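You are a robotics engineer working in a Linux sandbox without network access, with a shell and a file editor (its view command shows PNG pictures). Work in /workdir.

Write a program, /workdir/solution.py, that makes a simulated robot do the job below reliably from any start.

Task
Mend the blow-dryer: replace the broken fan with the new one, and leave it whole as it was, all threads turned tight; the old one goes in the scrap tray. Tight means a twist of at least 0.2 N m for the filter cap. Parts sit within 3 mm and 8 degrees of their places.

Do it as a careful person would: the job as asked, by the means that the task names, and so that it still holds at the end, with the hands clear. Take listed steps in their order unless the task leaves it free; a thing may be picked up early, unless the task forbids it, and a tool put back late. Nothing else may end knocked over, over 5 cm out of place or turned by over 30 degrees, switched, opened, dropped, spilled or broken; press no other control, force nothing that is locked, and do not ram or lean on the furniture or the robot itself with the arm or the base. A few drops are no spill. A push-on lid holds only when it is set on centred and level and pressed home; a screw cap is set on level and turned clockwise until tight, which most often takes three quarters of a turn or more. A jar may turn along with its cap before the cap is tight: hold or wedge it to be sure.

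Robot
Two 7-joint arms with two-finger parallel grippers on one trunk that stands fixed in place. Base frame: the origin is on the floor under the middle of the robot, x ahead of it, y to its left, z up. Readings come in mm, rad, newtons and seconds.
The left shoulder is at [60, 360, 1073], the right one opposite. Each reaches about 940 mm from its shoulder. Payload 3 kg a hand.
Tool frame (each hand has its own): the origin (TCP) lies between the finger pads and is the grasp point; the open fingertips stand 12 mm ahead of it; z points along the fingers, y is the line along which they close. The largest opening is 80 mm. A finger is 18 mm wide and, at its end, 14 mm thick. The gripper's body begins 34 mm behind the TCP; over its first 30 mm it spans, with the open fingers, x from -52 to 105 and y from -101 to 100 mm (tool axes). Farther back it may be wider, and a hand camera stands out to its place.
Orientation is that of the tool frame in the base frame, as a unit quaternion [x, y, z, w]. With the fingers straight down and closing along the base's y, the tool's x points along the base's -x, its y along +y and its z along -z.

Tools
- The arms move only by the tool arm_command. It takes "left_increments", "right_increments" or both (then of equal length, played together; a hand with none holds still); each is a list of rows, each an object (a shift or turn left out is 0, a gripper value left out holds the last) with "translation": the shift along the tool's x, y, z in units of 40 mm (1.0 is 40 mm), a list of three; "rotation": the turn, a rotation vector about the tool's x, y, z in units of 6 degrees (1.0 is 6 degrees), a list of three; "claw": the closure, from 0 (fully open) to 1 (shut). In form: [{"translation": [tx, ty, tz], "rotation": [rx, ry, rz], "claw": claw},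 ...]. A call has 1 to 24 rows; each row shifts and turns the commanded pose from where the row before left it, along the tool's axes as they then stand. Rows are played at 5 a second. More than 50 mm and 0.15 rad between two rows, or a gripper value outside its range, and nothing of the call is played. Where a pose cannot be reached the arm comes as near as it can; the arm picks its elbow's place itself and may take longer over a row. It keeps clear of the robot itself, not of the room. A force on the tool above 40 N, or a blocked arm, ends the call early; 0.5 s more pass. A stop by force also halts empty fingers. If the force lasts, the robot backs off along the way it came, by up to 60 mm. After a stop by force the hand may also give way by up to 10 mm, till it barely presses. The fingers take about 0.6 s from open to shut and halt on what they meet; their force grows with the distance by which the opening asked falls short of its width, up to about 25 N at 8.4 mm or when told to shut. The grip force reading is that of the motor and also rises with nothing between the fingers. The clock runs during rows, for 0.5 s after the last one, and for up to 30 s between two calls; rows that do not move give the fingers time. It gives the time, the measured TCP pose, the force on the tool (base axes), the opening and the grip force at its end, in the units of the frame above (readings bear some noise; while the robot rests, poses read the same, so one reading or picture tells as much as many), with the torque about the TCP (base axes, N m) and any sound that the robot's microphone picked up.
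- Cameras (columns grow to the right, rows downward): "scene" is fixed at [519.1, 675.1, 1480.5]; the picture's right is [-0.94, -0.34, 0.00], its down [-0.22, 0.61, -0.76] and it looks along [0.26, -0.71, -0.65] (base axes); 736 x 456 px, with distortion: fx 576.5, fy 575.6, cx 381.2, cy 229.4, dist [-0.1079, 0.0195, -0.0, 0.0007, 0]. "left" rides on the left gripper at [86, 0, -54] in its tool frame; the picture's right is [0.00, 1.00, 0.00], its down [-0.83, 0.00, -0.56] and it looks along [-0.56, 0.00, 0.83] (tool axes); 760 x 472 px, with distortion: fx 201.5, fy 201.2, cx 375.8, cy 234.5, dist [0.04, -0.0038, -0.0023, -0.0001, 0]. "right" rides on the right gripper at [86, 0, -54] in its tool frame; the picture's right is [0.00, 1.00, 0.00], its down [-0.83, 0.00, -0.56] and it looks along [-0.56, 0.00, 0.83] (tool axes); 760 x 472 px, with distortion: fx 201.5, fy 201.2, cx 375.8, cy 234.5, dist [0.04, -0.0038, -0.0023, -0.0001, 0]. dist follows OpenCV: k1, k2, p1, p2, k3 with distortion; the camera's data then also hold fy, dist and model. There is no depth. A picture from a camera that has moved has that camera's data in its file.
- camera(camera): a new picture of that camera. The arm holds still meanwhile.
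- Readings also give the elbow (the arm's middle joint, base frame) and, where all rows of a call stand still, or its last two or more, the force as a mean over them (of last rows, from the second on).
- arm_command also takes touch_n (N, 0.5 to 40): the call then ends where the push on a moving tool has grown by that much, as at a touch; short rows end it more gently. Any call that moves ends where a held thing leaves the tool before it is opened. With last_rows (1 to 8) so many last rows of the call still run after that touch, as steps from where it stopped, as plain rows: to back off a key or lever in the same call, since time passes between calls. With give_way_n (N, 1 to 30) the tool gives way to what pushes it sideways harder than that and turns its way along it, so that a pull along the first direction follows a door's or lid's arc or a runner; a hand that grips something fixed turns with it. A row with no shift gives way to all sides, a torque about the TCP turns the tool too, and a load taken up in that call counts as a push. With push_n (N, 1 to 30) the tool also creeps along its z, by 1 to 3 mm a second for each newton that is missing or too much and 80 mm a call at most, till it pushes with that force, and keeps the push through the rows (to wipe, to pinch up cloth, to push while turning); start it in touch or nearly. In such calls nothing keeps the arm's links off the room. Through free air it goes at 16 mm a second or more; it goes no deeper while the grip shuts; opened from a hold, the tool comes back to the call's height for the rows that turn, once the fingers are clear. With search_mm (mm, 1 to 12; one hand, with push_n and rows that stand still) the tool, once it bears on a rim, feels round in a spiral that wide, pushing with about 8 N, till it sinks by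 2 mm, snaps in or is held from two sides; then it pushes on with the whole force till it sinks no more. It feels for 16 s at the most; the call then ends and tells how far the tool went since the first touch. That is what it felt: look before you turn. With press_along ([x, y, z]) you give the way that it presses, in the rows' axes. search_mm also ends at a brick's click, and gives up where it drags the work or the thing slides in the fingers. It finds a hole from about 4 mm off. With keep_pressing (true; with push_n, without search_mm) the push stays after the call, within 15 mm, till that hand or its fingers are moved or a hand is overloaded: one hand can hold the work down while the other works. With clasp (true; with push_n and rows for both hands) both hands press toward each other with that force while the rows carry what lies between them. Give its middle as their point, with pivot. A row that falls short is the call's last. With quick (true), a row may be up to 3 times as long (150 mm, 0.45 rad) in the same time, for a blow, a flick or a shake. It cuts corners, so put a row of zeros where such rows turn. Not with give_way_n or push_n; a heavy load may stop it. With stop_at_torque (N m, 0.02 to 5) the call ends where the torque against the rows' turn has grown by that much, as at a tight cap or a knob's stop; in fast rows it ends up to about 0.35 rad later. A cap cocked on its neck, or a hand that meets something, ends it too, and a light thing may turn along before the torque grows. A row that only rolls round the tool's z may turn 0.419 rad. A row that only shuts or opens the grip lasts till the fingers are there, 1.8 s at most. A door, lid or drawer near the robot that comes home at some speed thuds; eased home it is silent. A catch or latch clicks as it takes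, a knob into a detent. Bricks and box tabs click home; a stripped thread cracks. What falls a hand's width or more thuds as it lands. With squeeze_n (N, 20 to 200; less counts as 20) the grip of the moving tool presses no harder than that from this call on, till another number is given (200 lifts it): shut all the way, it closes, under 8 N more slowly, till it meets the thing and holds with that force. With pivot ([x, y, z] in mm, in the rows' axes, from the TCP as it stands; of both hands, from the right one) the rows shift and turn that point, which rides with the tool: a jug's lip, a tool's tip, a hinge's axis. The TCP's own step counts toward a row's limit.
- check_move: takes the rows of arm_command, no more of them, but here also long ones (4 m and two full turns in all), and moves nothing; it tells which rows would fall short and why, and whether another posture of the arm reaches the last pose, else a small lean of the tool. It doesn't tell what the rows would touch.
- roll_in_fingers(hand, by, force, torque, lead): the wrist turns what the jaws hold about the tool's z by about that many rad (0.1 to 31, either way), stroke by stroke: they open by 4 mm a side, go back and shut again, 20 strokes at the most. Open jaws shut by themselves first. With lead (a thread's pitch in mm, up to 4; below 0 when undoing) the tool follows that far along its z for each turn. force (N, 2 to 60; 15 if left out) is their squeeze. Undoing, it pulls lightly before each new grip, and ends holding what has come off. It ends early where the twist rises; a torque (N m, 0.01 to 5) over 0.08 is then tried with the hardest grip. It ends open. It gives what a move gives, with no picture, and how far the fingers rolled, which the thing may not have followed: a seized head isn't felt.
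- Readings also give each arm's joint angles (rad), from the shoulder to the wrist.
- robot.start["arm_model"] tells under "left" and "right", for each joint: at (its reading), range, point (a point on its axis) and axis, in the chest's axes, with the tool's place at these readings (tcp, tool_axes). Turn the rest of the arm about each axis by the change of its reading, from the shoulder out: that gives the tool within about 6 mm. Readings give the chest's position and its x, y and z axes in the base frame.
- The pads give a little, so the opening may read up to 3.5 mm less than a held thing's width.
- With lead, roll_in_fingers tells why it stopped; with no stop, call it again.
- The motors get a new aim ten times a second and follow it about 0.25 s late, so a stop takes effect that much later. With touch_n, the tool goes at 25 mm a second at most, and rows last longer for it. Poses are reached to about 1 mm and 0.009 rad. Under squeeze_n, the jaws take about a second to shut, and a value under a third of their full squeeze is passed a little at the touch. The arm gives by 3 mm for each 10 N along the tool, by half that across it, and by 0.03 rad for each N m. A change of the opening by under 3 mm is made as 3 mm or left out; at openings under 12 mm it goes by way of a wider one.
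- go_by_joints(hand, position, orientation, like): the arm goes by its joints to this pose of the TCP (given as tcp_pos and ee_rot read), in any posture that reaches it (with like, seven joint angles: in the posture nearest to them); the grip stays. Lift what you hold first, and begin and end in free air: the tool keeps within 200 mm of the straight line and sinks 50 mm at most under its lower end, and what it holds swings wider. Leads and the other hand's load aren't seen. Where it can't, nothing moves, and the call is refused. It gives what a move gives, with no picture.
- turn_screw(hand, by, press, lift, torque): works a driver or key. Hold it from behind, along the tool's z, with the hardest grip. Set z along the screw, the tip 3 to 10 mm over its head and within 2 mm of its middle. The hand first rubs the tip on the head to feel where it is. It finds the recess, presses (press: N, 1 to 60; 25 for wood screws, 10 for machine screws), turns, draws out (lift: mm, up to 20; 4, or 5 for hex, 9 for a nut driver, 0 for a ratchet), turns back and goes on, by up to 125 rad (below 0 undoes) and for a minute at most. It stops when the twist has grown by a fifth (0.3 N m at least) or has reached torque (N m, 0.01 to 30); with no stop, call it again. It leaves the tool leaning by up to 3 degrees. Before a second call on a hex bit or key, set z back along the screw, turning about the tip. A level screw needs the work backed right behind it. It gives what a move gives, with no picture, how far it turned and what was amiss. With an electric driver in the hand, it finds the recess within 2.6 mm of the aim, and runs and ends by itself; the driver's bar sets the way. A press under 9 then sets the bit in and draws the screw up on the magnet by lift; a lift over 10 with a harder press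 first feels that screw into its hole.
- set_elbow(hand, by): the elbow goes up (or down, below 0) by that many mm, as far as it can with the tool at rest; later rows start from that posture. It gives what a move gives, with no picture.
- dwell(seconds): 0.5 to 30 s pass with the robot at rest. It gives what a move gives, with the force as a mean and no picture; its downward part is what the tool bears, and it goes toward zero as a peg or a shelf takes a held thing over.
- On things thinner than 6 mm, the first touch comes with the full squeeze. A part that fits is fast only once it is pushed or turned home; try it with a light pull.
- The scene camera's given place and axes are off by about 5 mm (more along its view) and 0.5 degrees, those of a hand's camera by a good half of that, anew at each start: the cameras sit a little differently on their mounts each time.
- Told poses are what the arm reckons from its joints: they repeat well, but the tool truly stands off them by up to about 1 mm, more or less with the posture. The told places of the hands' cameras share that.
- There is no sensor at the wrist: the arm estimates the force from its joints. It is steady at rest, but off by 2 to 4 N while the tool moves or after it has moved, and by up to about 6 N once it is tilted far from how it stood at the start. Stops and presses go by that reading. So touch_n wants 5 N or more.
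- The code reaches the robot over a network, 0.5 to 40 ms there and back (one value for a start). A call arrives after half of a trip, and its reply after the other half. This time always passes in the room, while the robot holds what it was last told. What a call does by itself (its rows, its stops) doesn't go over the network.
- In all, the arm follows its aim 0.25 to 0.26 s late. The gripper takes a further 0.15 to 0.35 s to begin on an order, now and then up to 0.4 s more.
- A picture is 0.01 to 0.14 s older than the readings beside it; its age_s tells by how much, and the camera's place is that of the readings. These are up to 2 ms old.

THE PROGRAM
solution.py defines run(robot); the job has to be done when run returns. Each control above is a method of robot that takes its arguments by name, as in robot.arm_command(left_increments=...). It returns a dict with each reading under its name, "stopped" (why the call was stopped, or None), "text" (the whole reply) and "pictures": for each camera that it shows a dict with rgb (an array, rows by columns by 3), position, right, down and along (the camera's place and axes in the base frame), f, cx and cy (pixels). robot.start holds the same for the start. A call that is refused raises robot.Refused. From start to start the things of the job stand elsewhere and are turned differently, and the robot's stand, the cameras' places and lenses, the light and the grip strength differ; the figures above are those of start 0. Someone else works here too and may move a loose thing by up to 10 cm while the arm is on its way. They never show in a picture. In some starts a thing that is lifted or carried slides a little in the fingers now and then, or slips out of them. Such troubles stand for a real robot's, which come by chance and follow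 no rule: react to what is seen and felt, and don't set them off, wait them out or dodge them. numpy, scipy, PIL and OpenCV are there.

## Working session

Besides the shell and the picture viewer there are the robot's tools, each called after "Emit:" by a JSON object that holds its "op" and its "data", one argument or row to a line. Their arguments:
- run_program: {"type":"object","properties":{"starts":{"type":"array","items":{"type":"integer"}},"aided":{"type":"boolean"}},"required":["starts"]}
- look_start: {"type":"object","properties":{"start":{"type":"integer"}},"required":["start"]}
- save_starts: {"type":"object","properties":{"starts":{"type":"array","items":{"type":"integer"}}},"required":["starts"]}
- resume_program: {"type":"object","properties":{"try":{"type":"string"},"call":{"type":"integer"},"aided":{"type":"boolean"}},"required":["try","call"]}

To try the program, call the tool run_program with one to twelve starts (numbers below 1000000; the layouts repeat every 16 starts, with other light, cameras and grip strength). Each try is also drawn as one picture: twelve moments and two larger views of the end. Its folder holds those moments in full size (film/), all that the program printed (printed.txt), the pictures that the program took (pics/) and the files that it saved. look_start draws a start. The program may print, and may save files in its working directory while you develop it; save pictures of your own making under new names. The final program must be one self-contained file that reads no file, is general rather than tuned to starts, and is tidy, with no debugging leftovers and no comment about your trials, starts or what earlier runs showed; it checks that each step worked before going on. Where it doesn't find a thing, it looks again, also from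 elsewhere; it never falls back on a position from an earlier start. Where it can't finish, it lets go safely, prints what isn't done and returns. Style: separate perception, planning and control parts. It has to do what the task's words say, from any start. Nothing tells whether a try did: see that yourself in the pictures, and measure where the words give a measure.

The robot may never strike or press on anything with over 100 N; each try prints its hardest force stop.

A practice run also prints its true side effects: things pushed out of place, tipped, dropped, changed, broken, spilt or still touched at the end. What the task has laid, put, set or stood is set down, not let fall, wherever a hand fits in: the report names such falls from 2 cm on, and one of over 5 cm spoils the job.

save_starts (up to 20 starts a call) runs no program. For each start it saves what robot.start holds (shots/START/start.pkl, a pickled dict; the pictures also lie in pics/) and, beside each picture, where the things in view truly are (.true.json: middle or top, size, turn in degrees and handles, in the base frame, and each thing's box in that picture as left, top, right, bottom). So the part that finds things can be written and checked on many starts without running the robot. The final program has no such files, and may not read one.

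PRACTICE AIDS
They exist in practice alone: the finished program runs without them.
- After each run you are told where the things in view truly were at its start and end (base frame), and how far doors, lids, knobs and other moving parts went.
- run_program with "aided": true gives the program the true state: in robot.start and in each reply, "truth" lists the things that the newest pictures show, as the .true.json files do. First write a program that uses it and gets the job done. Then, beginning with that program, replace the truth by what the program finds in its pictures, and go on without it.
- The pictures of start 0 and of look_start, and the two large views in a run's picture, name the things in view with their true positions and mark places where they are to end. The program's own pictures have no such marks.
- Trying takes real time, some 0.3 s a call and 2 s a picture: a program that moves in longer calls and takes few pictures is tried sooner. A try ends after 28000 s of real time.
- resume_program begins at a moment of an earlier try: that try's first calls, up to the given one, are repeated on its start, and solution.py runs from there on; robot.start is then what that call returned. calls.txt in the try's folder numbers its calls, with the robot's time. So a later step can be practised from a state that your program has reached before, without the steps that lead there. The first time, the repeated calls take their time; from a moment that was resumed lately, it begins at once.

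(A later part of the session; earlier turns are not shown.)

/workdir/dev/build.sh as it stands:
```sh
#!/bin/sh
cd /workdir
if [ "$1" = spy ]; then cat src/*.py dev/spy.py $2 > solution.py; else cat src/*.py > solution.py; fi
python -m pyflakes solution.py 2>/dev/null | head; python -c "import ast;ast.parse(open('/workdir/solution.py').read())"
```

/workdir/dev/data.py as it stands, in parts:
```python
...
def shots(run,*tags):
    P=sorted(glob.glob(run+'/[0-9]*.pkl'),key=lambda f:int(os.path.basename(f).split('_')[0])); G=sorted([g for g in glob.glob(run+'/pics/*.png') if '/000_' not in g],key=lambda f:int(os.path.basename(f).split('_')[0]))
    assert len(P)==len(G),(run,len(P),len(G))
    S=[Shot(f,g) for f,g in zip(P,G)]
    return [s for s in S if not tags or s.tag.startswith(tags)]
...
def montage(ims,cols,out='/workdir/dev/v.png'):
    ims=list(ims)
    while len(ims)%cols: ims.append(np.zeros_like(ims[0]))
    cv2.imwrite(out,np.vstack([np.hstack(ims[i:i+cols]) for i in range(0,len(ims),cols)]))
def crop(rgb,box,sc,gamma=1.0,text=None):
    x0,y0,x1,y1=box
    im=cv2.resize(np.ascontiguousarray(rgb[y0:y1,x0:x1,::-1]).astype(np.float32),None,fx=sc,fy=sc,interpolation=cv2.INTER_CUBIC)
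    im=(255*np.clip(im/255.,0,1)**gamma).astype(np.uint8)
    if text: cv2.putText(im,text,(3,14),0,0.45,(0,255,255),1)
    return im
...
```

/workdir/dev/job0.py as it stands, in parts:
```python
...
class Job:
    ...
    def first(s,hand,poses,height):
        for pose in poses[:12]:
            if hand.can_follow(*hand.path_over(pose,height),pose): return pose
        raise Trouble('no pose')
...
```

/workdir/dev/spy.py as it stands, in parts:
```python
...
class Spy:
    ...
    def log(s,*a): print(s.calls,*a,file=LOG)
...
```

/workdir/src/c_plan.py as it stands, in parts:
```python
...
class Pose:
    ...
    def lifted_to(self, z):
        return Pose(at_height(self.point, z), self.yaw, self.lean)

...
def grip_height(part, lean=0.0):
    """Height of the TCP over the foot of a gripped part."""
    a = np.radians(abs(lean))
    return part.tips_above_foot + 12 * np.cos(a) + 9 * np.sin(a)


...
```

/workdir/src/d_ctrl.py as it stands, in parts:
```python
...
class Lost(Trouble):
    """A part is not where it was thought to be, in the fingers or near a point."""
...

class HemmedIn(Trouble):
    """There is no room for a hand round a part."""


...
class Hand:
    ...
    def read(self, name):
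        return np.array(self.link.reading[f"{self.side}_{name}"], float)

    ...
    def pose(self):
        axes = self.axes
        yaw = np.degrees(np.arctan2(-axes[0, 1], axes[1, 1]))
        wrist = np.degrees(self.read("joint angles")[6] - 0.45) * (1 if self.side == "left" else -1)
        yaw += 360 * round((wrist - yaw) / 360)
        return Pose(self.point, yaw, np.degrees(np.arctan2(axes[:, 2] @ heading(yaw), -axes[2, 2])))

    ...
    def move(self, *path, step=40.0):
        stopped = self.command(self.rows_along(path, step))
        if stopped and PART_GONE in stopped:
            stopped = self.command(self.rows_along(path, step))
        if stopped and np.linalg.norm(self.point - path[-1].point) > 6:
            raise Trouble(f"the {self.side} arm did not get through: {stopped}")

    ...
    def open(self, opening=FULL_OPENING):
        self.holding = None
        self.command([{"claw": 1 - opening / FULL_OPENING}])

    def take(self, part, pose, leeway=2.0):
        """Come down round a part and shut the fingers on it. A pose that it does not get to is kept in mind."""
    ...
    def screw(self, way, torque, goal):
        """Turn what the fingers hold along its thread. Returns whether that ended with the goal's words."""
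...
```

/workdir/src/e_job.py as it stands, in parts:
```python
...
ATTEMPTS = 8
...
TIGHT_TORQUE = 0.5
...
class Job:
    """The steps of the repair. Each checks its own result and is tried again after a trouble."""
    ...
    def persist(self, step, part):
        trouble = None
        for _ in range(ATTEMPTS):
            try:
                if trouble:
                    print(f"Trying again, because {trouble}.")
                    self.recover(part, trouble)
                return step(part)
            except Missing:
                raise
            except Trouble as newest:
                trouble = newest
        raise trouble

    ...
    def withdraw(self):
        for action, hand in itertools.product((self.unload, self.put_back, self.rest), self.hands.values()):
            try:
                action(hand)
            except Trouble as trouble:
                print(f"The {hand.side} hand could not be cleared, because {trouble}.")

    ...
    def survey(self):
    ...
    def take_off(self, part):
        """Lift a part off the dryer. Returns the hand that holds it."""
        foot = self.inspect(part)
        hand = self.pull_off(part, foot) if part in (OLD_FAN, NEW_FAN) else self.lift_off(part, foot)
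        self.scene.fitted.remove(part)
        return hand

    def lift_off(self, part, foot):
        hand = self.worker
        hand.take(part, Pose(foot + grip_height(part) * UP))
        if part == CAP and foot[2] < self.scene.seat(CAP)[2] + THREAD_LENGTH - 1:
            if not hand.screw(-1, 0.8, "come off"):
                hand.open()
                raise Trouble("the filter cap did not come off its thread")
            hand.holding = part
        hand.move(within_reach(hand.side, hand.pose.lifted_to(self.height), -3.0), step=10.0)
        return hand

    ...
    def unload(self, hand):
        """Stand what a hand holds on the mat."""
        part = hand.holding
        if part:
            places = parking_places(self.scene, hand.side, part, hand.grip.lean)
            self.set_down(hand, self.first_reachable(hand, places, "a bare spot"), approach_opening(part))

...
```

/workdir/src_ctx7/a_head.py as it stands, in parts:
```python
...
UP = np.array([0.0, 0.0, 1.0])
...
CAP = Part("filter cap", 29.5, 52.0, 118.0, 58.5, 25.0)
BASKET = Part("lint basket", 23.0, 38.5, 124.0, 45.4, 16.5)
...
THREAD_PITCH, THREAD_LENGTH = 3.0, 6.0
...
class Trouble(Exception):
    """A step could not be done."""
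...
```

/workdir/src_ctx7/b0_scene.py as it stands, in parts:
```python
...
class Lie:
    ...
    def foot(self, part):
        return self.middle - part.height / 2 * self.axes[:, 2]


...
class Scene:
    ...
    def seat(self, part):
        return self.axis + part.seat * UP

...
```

Emit:
{"op": "resume_program", "data": {
  "try": "040_start65",
  "call": 58,
  "aided": true
}}

```text
start 65: the program ran to its end; ended at 180 s after 21 calls; force stops 0; side effects: none; picture: runs/041_start65/film.png
truly, at the start (base frame, mm): new fan middle [709.0, 174.0, 752.0], turned -117.0 degrees; filter cap middle [728.0, 12.0, 884.0], turned -25.0 degrees; scrap tray top [758.0, -118.0, 744.0], turned -90.0 degrees; little funnel middle [703.0, -216.0, 762.0], turned -90.0 degrees; square lotion bottle middle [708.0, -283.0, 779.0], turned -82.0 degrees; square shampoo bottle middle [788.0, -216.0, 779.0], turned -82.0 degrees; cord inlet middle [596.0, 255.0, 750.0], turned -90.0 degrees; little pot middle [613.0, -256.0, 753.0], turned -90.0 degrees; blow-dryer body middle [750.0, 58.0, 813.0], turned -25.0 degrees; square spray bottle middle [788.0, -283.0, 779.0], turned -82.0 degrees; capacitor middle [588.0, 335.0, 750.0], turned -90.0 degrees; scrap tray middle [758.0, -118.0, 753.0], turned -90.0 degrees; little pot middle [613.0, -336.0, 753.0], turned -90.0 degrees; switch block middle [596.0, 407.0, 750.0], turned -90.0 degrees; top shell middle [730.0, 298.0, 763.0], turned -90.0 degrees; cold shot button middle [666.0, 406.0, 750.0], turned -90.0 degrees
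truly, at the end (base frame, mm): new fan middle [709.0, 174.0, 752.0], turned -117.0 degrees; filter cap middle [729.0, 12.0, 890.0], turned 45.0 degrees; scrap tray top [758.0, -118.0, 744.0], turned -90.0 degrees; blow-dryer body middle [750.0, 58.0, 813.0], turned -25.0 degrees; scrap tray middle [758.0, -118.0, 753.0], turned -90.0 degrees; dryer repair leaflet middle [940.0, 17.0, 873.0], turned -89.0 degrees; little funnel middle [703.0, -216.0, 762.0], turned -90.0 degrees; square shampoo bottle middle [788.0, -216.0, 779.0], turned -82.0 degrees; cord inlet middle [596.0, 255.0, 750.0], turned -90.0 degrees; square lotion bottle middle [708.0, -283.0, 779.0], turned -82.0 degrees; top shell middle [730.0, 298.0, 763.0], turned -90.0 degrees; square spray bottle middle [788.0, -283.0, 779.0], turned -82.0 degrees; little pot middle [613.0, -256.0, 753.0], turned -90.0 degrees; little pot middle [613.0, -336.0, 753.0], turned -90.0 degrees; pot lid middle [613.0, -506.0, 746.0], turned -90.0 degrees; capacitor middle [588.0, 335.0, 750.0], turned -90.0 degrees

start tcp [727.5  13.3 898.6] F [1.  0.3 1.1] cap [729.0, 13.0, 890.0] 47.0 0 gap 58.4
['fingers rolled: -1.344', 'strokes: 3', 'stopped: the twist at the wrist rose to the torque asked for']
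rolled tcp [729.3  10.7 907.8] F [ 0.3  1.  -1.4] cap [729.0, 13.0, 890.0] 48.0 0 gap 73.6
shut tcp [729.3  10.7 907.8] F [ 0.1  1.1 -1.5] cap [729.0, 13.0, 890.0] 48.0 0 gap 57.4
lift tcp [729.   11.  911.8] F [ 1.9  0.  -1.1] cap [728.0, 13.0, 895.0] 48.0 0 gap 57.4
lift tcp [729.   11.1 916.7] F [ 0.5 -0.6 -2.8] cap [728.0, 13.0, 899.0] 48.0 0 gap 57.4
lift tcp [729.1  11.3 922.5] F [ 0.5 -0.1 -2.5] cap [728.0, 13.0, 905.0] 48.0 0 gap 57.4
lift tcp [729.3  11.3 926.7] F [ 0.3 -1.3 -2.8] cap [728.0, 13.0, 909.0] 48.0 0 gap 57.4
down tcp [728.9  10.6 907.5] F [1.  0.4 1.6] cap [728.0, 12.0, 890.0] 48.0 0 gap 57.4
['fingers rolled: -0.14', 'strokes: 2', 'stopped: the twist at the wrist rose to the torque asked for']
rolled tcp [729.5  10.9 907.9] F [ 0.3  0.2 -0.8] cap [729.0, 12.0, 890.0] 45.0 0 gap 73.0
```

```bash
cd /workdir; cat > dev/q9.py <<'E'
from env import *
S=shots('/workdir/runs/'+sys.argv[1])
montage([crop(s.rgb,(270,90,490,350),1.2,0.8,text=f'{s.call} z{s.p[2]:.0f}') for s in S],5)
E
cd dev; python q9.py 041_start65; grep -h -A12 "TROUBLE the filter cap slipped" ../runs/022_start10/log.txt ../runs/025_start34/log.txt | cut -c1-220 | head -30
```

```text
38 TROUBLE the filter cap slipped out of the fingers
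46 find_seated filter cap [778.4 -88.6 864.2] err [-0.6  0.4  0.2] tilt 0 q 0.28 0.3s
52 find_seated filter cap [778.  -88.6 864.4] err [-1.   0.4  0.4] tilt 0 q 0.29 0.2s
57    | setaside-takeoff-liftoff-filter ['fingers rolled: -0.192', 'strokes: 2', 'stopped: the twist at the wrist rose to the torque asked for'] right [778.3 -88.9 901.5] F[ 2.2 -2.1  0.5]
58 TROUBLE the filter cap did not come off its thread
66 find_seated filter cap [778.1 -87.9 864.4] err [-0.9  0.1  0.4] tilt 0 q 0.29 0.3s
71    | setaside-takeoff-liftoff-filter ['fingers rolled: -0.192', 'strokes: 2', 'stopped: the twist at the wrist rose to the torque asked for'] right [778.6 -89.  902.5] F[1.7 0.4 1.6]
72 TROUBLE the filter cap did not come off its thread
80 find_seated filter cap [778.5 -88.  864.2] err [-0.5  0.   0.2] tilt 0 q 0.29 0.3s
87    | setaside-takeoff-liftoff-filter ['fingers rolled: -3.857', 'strokes: 3', 'stopped: it has come off its thread and is still held'] right [779.3 -88.8 908.4] F[1.3 0.4 0.5]
89 first_reachable right a bare spot on the mat -> Pose(point=array([ 677.9, -158.2,  777. ]), yaw=0, lean=0.0)
93    | setaside-park-setdown-filter ['stopped in row 9 (right hand): touch, as far along as the tool got'] right [ 678.5 -158.   776.7] F[ 2.3 -0.1  0.4]
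96 find_standing filter cap [ 677.9 -158.2  740. ] err [-0.1 -0.2  0. ] tilt 0 q 0.43 0.1s
--
40 TROUBLE the filter cap slipped out of the fingers
48 find_seated filter cap [728.5  61.4 863.8] err [-0.5 -0.6 -0.2] tilt 0 q 0.28 0.2s
54 find_seated filter cap [728.5  61.3 863.6] err [-0.5 -0.7 -0.4] tilt 0 q 0.30 0.2s
62 first_reachable left a bare spot on the mat -> Pose(point=array([637.4, 161.3, 776.8]), yaw=0, lean=0.0)
65    | setaside-park-setdown-filter ['stopped in row 10 (left hand): touch, as far along as the tool got'] left [638.3 161.1 776.8] F[-0.5 -0.3  0.4]
68 find_standing filter cap [638.9 160.6 739.8] err [-0.1 -0.4 -0.2] tilt 0 q 0.48 0.1s
74 find_seated lint basket [727.8  62.5 864.6] err [-0.2 -0.5  0.6] tilt 0 q 0.32 0.4s
80 first_reachable left a bare spot on the mat -> Pose(point=array([627.4,   1.3, 768.3]), yaw=0, lean=0.0)
83    | setaside-park-setdown-lint ['stopped in row 11 (left hand): touch, as far along as the tool got'] left [627.2   1.1 768.6] F[ 0.7 -0.6  1.3]
86 find_standing lint basket [626.6   0.7 739.8] err [-1.4 -0.3 -0.2] tilt 0 q 0.37 0.1s
92 find_seated broken fan [728.4  61.5 871.1] err [ 0.4 -0.5  0.1] tilt 0 q 0.33 0.2s
93 first_reachable left the handle -> Pose(point=array([749.9, 113.5, 859.6]), yaw=-80, lean=45)
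97    | scrap-takeoff-pulloff-broken ['stopped in row 7 (left hand): touch, as far along as the tool got'] left [750.1 113.6 860.9] F[ 0.9 -1.7  1.6]
```

View /workdir/dev/v.png

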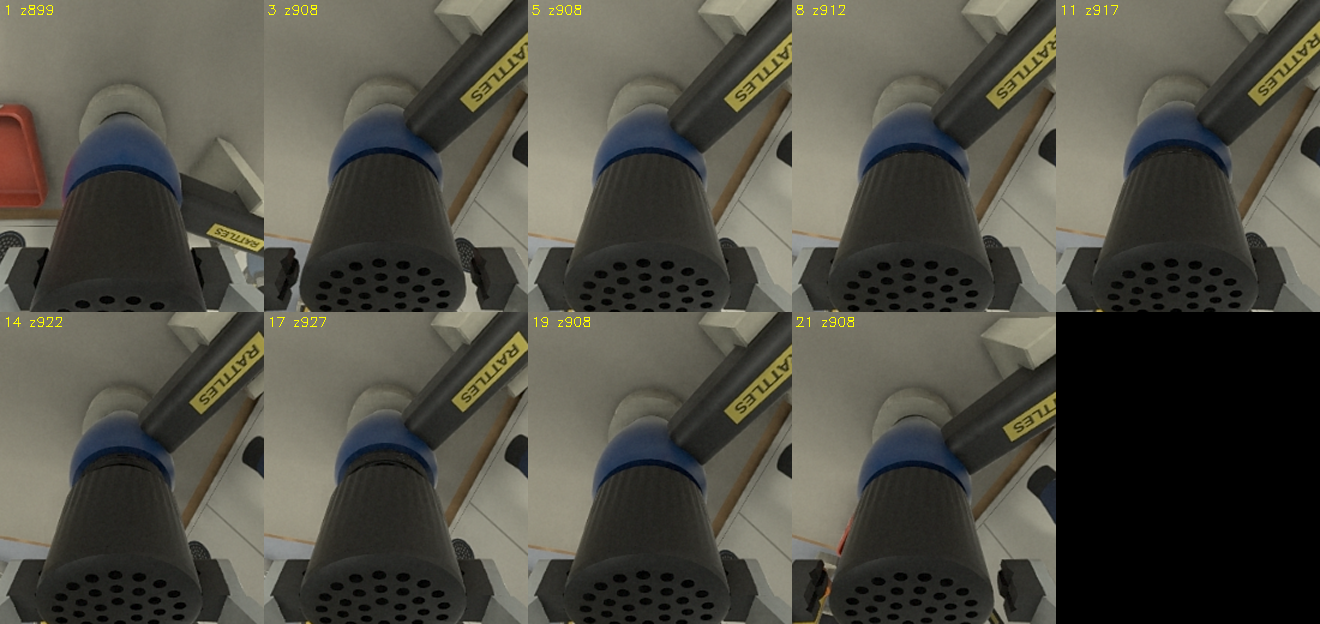

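```bash
cd /workdir; python - <<'E'
def sub(f,a,b):
    s=open(f).read(); assert s.count(a)==1,(f,a,s.count(a)); open(f,'w').write(s.replace(a,b))
sub('src/e_job.py','''        hand = self.worker
        hand.take(part, Pose(foot + grip_height(part) * UP))
        if part == CAP and foot[2] < self.scene.seat(CAP)[2] + THREAD_LENGTH - 1:
            if not hand.screw(-1, 0.8, "come off"):
                hand.open()
''','''        """A cap at the very start of its thread can be neither lifted nor turned back, so it is screwed on first."""
        hand, raised = self.worker, foot[2] - self.scene.seat(part)[2]
        hand.take(part, Pose(foot + grip_height(part) * UP))
        if part == CAP and raised < 1.5 * THREAD_LENGTH:
            if raised > 0.5 * THREAD_LENGTH:
                hand.screw(1, TIGHT_TORQUE / 2, "torque asked")
            if not hand.screw(-1, 0.8, "come off"):
                hand.open()
''')
sub('src/d_ctrl.py','''class HemmedIn(Trouble):''','''class Blocked(Trouble):
    """An arm has met something in its way."""


class HemmedIn(Trouble):''')
sub('src/d_ctrl.py','raise Trouble(f"the {self.side} arm did not get through','raise Blocked(f"the {self.side} arm did not get through')
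sub('src/e_job.py','''        trouble = None
        for _ in range(ATTEMPTS):''','''        """Try a step until it works, but not on and on against something that is in the way."""
        trouble, blocks = None, 0
        for _ in range(ATTEMPTS):''')
sub('src/e_job.py','''                trouble = newest
        raise trouble''','''                trouble, blocks = newest, blocks + isinstance(newest, Blocked)
                if blocks > 1:
                    break
        raise trouble''')
E
cat > dev/t_jam.py <<'E'

def run(robot):
    global SPY
    SPY=Spy(robot); job=SPY.job=Job(SPY); out=[]
    try:
        job.survey(); sc=job.scene; drops=[22,40,14]
        def step(part):
            h=job.take_off(part); k=SPY.known
            if drops:
                h.move(h.pose.lifted_to(sc.seat(CAP)[2]+grip_height(CAP)+drops.pop()+8),step=10); h.open(); SPY.log('DROP'); raise Lost('dropped',h.point)
            job.unload(h)
        job.persist(step,CAP); job.persist(job.set_aside,BASKET); out.append('ok')
    except Exception: print(traceback.format_exc()[-400:])
    job.withdraw(); print(out); SPY.log('END',0)
E
dev/build.sh; python dev/lint.py; dev/build.sh spy dev/t_jam.py
```

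```text
unused numpy 12
undefined set()
long [] lines 1687
```

Emit:
{"op": "run_program", "data": {
  "starts": [65,10,13,4],
  "aided": true
}}

```text
start 65: the program ran to its end; ended at 542 s after 142 calls; force stops 0; side effects: none; picture: runs/042_start65/film.png
truly, at the start (base frame, mm): new fan middle [709.0, 174.0, 752.0], turned -117.0 degrees; filter cap middle [728.0, 12.0, 884.0], turned -25.0 degrees; scrap tray top [758.0, -118.0, 744.0], turned -90.0 degrees; little funnel middle [703.0, -216.0, 762.0], turned -90.0 degrees; square lotion bottle middle [708.0, -283.0, 779.0], turned -82.0 degrees; square shampoo bottle middle [788.0, -216.0, 779.0], turned -82.0 degrees; cord inlet middle [596.0, 255.0, 750.0], turned -90.0 degrees; little pot middle [613.0, -256.0, 753.0], turned -90.0 degrees; blow-dryer body middle [750.0, 58.0, 813.0], turned -25.0 degrees; square spray bottle middle [788.0, -283.0, 779.0], turned -82.0 degrees; capacitor middle [588.0, 335.0, 750.0], turned -90.0 degrees; scrap tray middle [758.0, -118.0, 753.0], turned -90.0 degrees; little pot middle [613.0, -336.0, 753.0], turned -90.0 degrees; switch block middle [596.0, 407.0, 750.0], turned -90.0 degrees; top shell middle [730.0, 298.0, 763.0], turned -90.0 degrees; cold shot button middle [666.0, 406.0, 750.0], turned -90.0 degrees
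truly, at the end (base frame, mm): lint basket middle [628.0, -59.0, 759.0], turned -26.0 degrees; new fan middle [709.0, 174.0, 752.0], turned -117.0 degrees; filter cap middle [629.0, 81.0, 766.0], turned 53.0 degrees; broken fan middle [729.0, 13.0, 883.0], turned -25.0 degrees; scrap tray top [758.0, -118.0, 744.0], turned -90.0 degrees; capacitor middle [588.0, 335.0, 750.0], turned -90.0 degrees; switch block middle [596.0, 407.0, 750.0], turned -90.0 degrees; little pot middle [613.0, -336.0, 753.0], turned -90.0 degrees; cord inlet middle [596.0, 255.0, 750.0], turned -90.0 degrees; little pot middle [613.0, -256.0, 753.0], turned -90.0 degrees; pot lid middle [613.0, -506.0, 746.0], turned -90.0 degrees; cold shot button middle [666.0, 406.0, 750.0], turned -90.0 degrees; square lotion bottle middle [708.0, -283.0, 779.0], turned -82.0 degrees; bottom shell middle [690.0, 493.0, 771.0], turned -90.0 degrees; kit caddy middle [738.0, -421.0, 754.0], turned -90.0 degrees; little funnel middle [703.0, -216.0, 762.0], turned -90.0 degrees
Trying again, because dropped.
Trying again, because dropped.
Trying again, because dropped.
['ok']

start 10: the program ran to its end; ended at 606 s after 141 calls; force stops 0; side effects: none; picture: runs/042_start10/film.png
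truly, at the start (base frame, mm): new fan middle [687.0, -9.0, 752.0], turned -83.0 degrees; filter cap middle [778.0, -88.0, 884.0], turned -25.0 degrees; scrap tray top [808.0, -218.0, 744.0], turned -90.0 degrees; capacitor middle [638.0, 235.0, 750.0], turned -90.0 degrees; switch block middle [646.0, 307.0, 750.0], turned -90.0 degrees; cold shot button middle [716.0, 307.0, 750.0], turned -90.0 degrees; cord inlet middle [646.0, 155.0, 750.0], turned -90.0 degrees; top shell middle [780.0, 198.0, 763.0], turned -90.0 degrees; bottom shell middle [740.0, 393.0, 771.0], turned -90.0 degrees; mouth grille middle [732.0, 520.0, 761.0], turned 0.0 degrees; blow-dryer body middle [800.0, -42.0, 813.0], turned -25.0 degrees; travel dryer leaflet middle [985.0, 395.0, 873.0], turned -90.0 degrees; little pot middle [663.0, -356.0, 753.0], turned -90.0 degrees; heater middle [828.0, 530.0, 760.0], turned -180.0 degrees
truly, at the end (base frame, mm): lint basket middle [637.0, -78.0, 759.0], turned -64.0 degrees; new fan middle [687.0, -9.0, 752.0], turned -83.0 degrees; filter cap middle [677.0, -147.0, 766.0], turned -53.0 degrees; broken fan middle [779.0, -87.0, 883.0], turned -25.0 degrees; scrap tray top [808.0, -218.0, 744.0], turned -90.0 degrees; switch block middle [646.0, 307.0, 750.0], turned -90.0 degrees; little pot middle [663.0, -356.0, 753.0], turned -90.0 degrees; little pot middle [663.0, -436.0, 753.0], turned -90.0 degrees; capacitor middle [638.0, 235.0, 750.0], turned -90.0 degrees; cold shot button middle [716.0, 307.0, 750.0], turned -90.0 degrees; square lotion bottle middle [758.0, -383.0, 779.0], turned -82.0 degrees; little funnel middle [753.0, -316.0, 762.0], turned -90.0 degrees; bottom shell middle [740.0, 393.0, 771.0], turned -90.0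 degrees; mouth grille middle [732.0, 520.0, 761.0], turned 0.0 degrees; cord inlet middle [646.0, 155.0, 750.0], turned -90.0 degrees; pot lid middle [663.0, -606.0, 746.0], turned -90.0 degrees
Trying again, because dropped.
Trying again, because dropped.
Trying again, because dropped.
['ok']

start 13: the program ran to its end; ended at 552 s after 140 calls; force stops 0; side effects: none; picture: runs/042_start13/film.png
truly, at the start (base frame, mm): new fan middle [708.0, 249.0, 752.0], turned -74.0 degrees; filter cap middle [778.0, 112.0, 884.0], turned -25.0 degrees; scrap tray top [808.0, -18.0, 744.0], turned -90.0 degrees; little pot middle [663.0, -156.0, 753.0], turned -90.0 degrees; little funnel middle [753.0, -116.0, 762.0], turned -90.0 degrees; little pot middle [663.0, -236.0, 753.0], turned -90.0 degrees; square lotion bottle middle [758.0, -183.0, 779.0], turned -82.0 degrees; square shampoo bottle middle [838.0, -116.0, 779.0], turned -82.0 degrees; square spray bottle middle [838.0, -183.0, 779.0], turned -82.0 degrees; scrap tray middle [808.0, -18.0, 753.0], turned -90.0 degrees; blow-dryer body middle [800.0, 158.0, 813.0], turned -25.0 degrees; kit caddy middle [788.0, -321.0, 754.0], turned -90.0 degrees; cord inlet middle [646.0, 355.0, 750.0], turned -90.0 degrees; pot lid middle [663.0, -406.0, 746.0], turned -90.0 degrees; capacitor middle [638.0, 435.0, 750.0], turned -90.0 degrees
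truly, at the end (base frame, mm): lint basket middle [668.0, 151.0, 759.0], turned -65.0 degrees; new fan middle [708.0, 249.0, 752.0], turned -74.0 degrees; filter cap middle [676.0, 41.0, 766.0], turned 78.0 degrees; broken fan middle [778.0, 112.0, 883.0], turned -25.0 degrees; scrap tray top [808.0, -18.0, 744.0], turned -90.0 degrees; capacitor middle [638.0, 435.0, 750.0], turned -90.0 degrees; cord inlet middle [646.0, 355.0, 750.0], turned -90.0 degrees; pot lid middle [663.0, -406.0, 746.0], turned -90.0 degrees; switch block middle [646.0, 506.0, 750.0], turned -90.0 degrees; little pot middle [663.0, -236.0, 753.0], turned -90.0 degrees; cold shot button middle [716.0, 506.0, 750.0], turned -90.0 degrees; bottle cap middle [758.0, -456.0, 748.0], turned -90.0 degrees; little pot middle [663.0, -156.0, 753.0], turned -90.0 degrees; kit caddy middle [788.0, -321.0, 754.0], turned -90.0 degrees; top shell middle [780.0, 398.0, 763.0], turned -90.0 degrees; square lotion bottle middle [758.0, -183.0, 779.0], turned -82.0 degrees
Trying again, because dropped.
Trying again, because dropped.
Trying again, because dropped.
['ok']

start 4: the program ran to its end; ended at 589 s after 140 calls; force stops 0; side effects: none; picture: runs/042_start4/film.png
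truly, at the start (base frame, mm): lint basket middle [728.0, -38.0, 883.0], turned -25.0 degrees; new fan middle [594.0, 69.0, 752.0], turned -91.0 degrees; filter cap middle [728.0, -38.0, 884.0], turned -25.0 degrees; scrap tray top [758.0, -168.0, 744.0], turned -90.0 degrees; capacitor middle [588.0, 285.0, 750.0], turned -90.0 degrees; cord inlet middle [596.0, 205.0, 750.0], turned -90.0 degrees; top shell middle [730.0, 248.0, 763.0], turned -90.0 degrees; cold shot button middle [666.0, 357.0, 750.0], turned -90.0 degrees; switch block middle [596.0, 357.0, 750.0], turned -90.0 degrees; bottom shell middle [690.0, 443.0, 771.0], turned -90.0 degrees; blow-dryer body middle [750.0, 8.0, 813.0], turned -25.0 degrees; little pot middle [613.0, -306.0, 753.0], turned -90.0 degrees; travel dryer leaflet middle [935.0, 445.0, 873.0], turned -90.0 degrees; little funnel middle [703.0, -266.0, 762.0], turned -90.0 degrees; little pot middle [613.0, -386.0, 753.0], turned -90.0 degrees
truly, at the end (base frame, mm): lint basket middle [678.0, 81.0, 759.0], turned -62.0 degrees; new fan middle [594.0, 69.0, 752.0], turned -91.0 degrees; filter cap middle [627.0, -98.0, 766.0], turned 156.0 degrees; broken fan middle [728.0, -37.0, 883.0], turned -25.0 degrees; scrap tray top [758.0, -168.0, 744.0], turned -90.0 degrees; switch block middle [596.0, 357.0, 750.0], turned -90.0 degrees; little pot middle [613.0, -386.0, 753.0], turned -90.0 degrees; capacitor middle [588.0, 285.0, 750.0], turned -90.0 degrees; little pot middle [613.0, -306.0, 753.0], turned -90.0 degrees; cold shot button middle [666.0, 357.0, 750.0], turned -90.0 degrees; square lotion bottle middle [708.0, -333.0, 779.0], turned -82.0 degrees; cord inlet middle [596.0, 205.0, 750.0], turned -90.0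 degrees; bottom shell middle [690.0, 443.0, 771.0], turned -90.0 degrees; pot lid middle [613.0, -556.0, 746.0], turned -90.0 degrees; little funnel middle [703.0, -266.0, 762.0], turned -90.0 degrees; mouth grille middle [682.0, 570.0, 761.0], turned 0.0 degrees
Trying again, because dropped.
Trying again, because dropped.
Trying again, because dropped.
['ok']
```

```bash
cd /workdir && dev/build.sh && python dev/lint.py; cp solution.py dev/clean_v3.py; wc -l solution.py; ls runs | tail -5
```

```text
unused numpy 12
undefined set()
long [] lines 1687
1687 solution.py
041_start65
042_start10
042_start13
042_start4
042_start65
```

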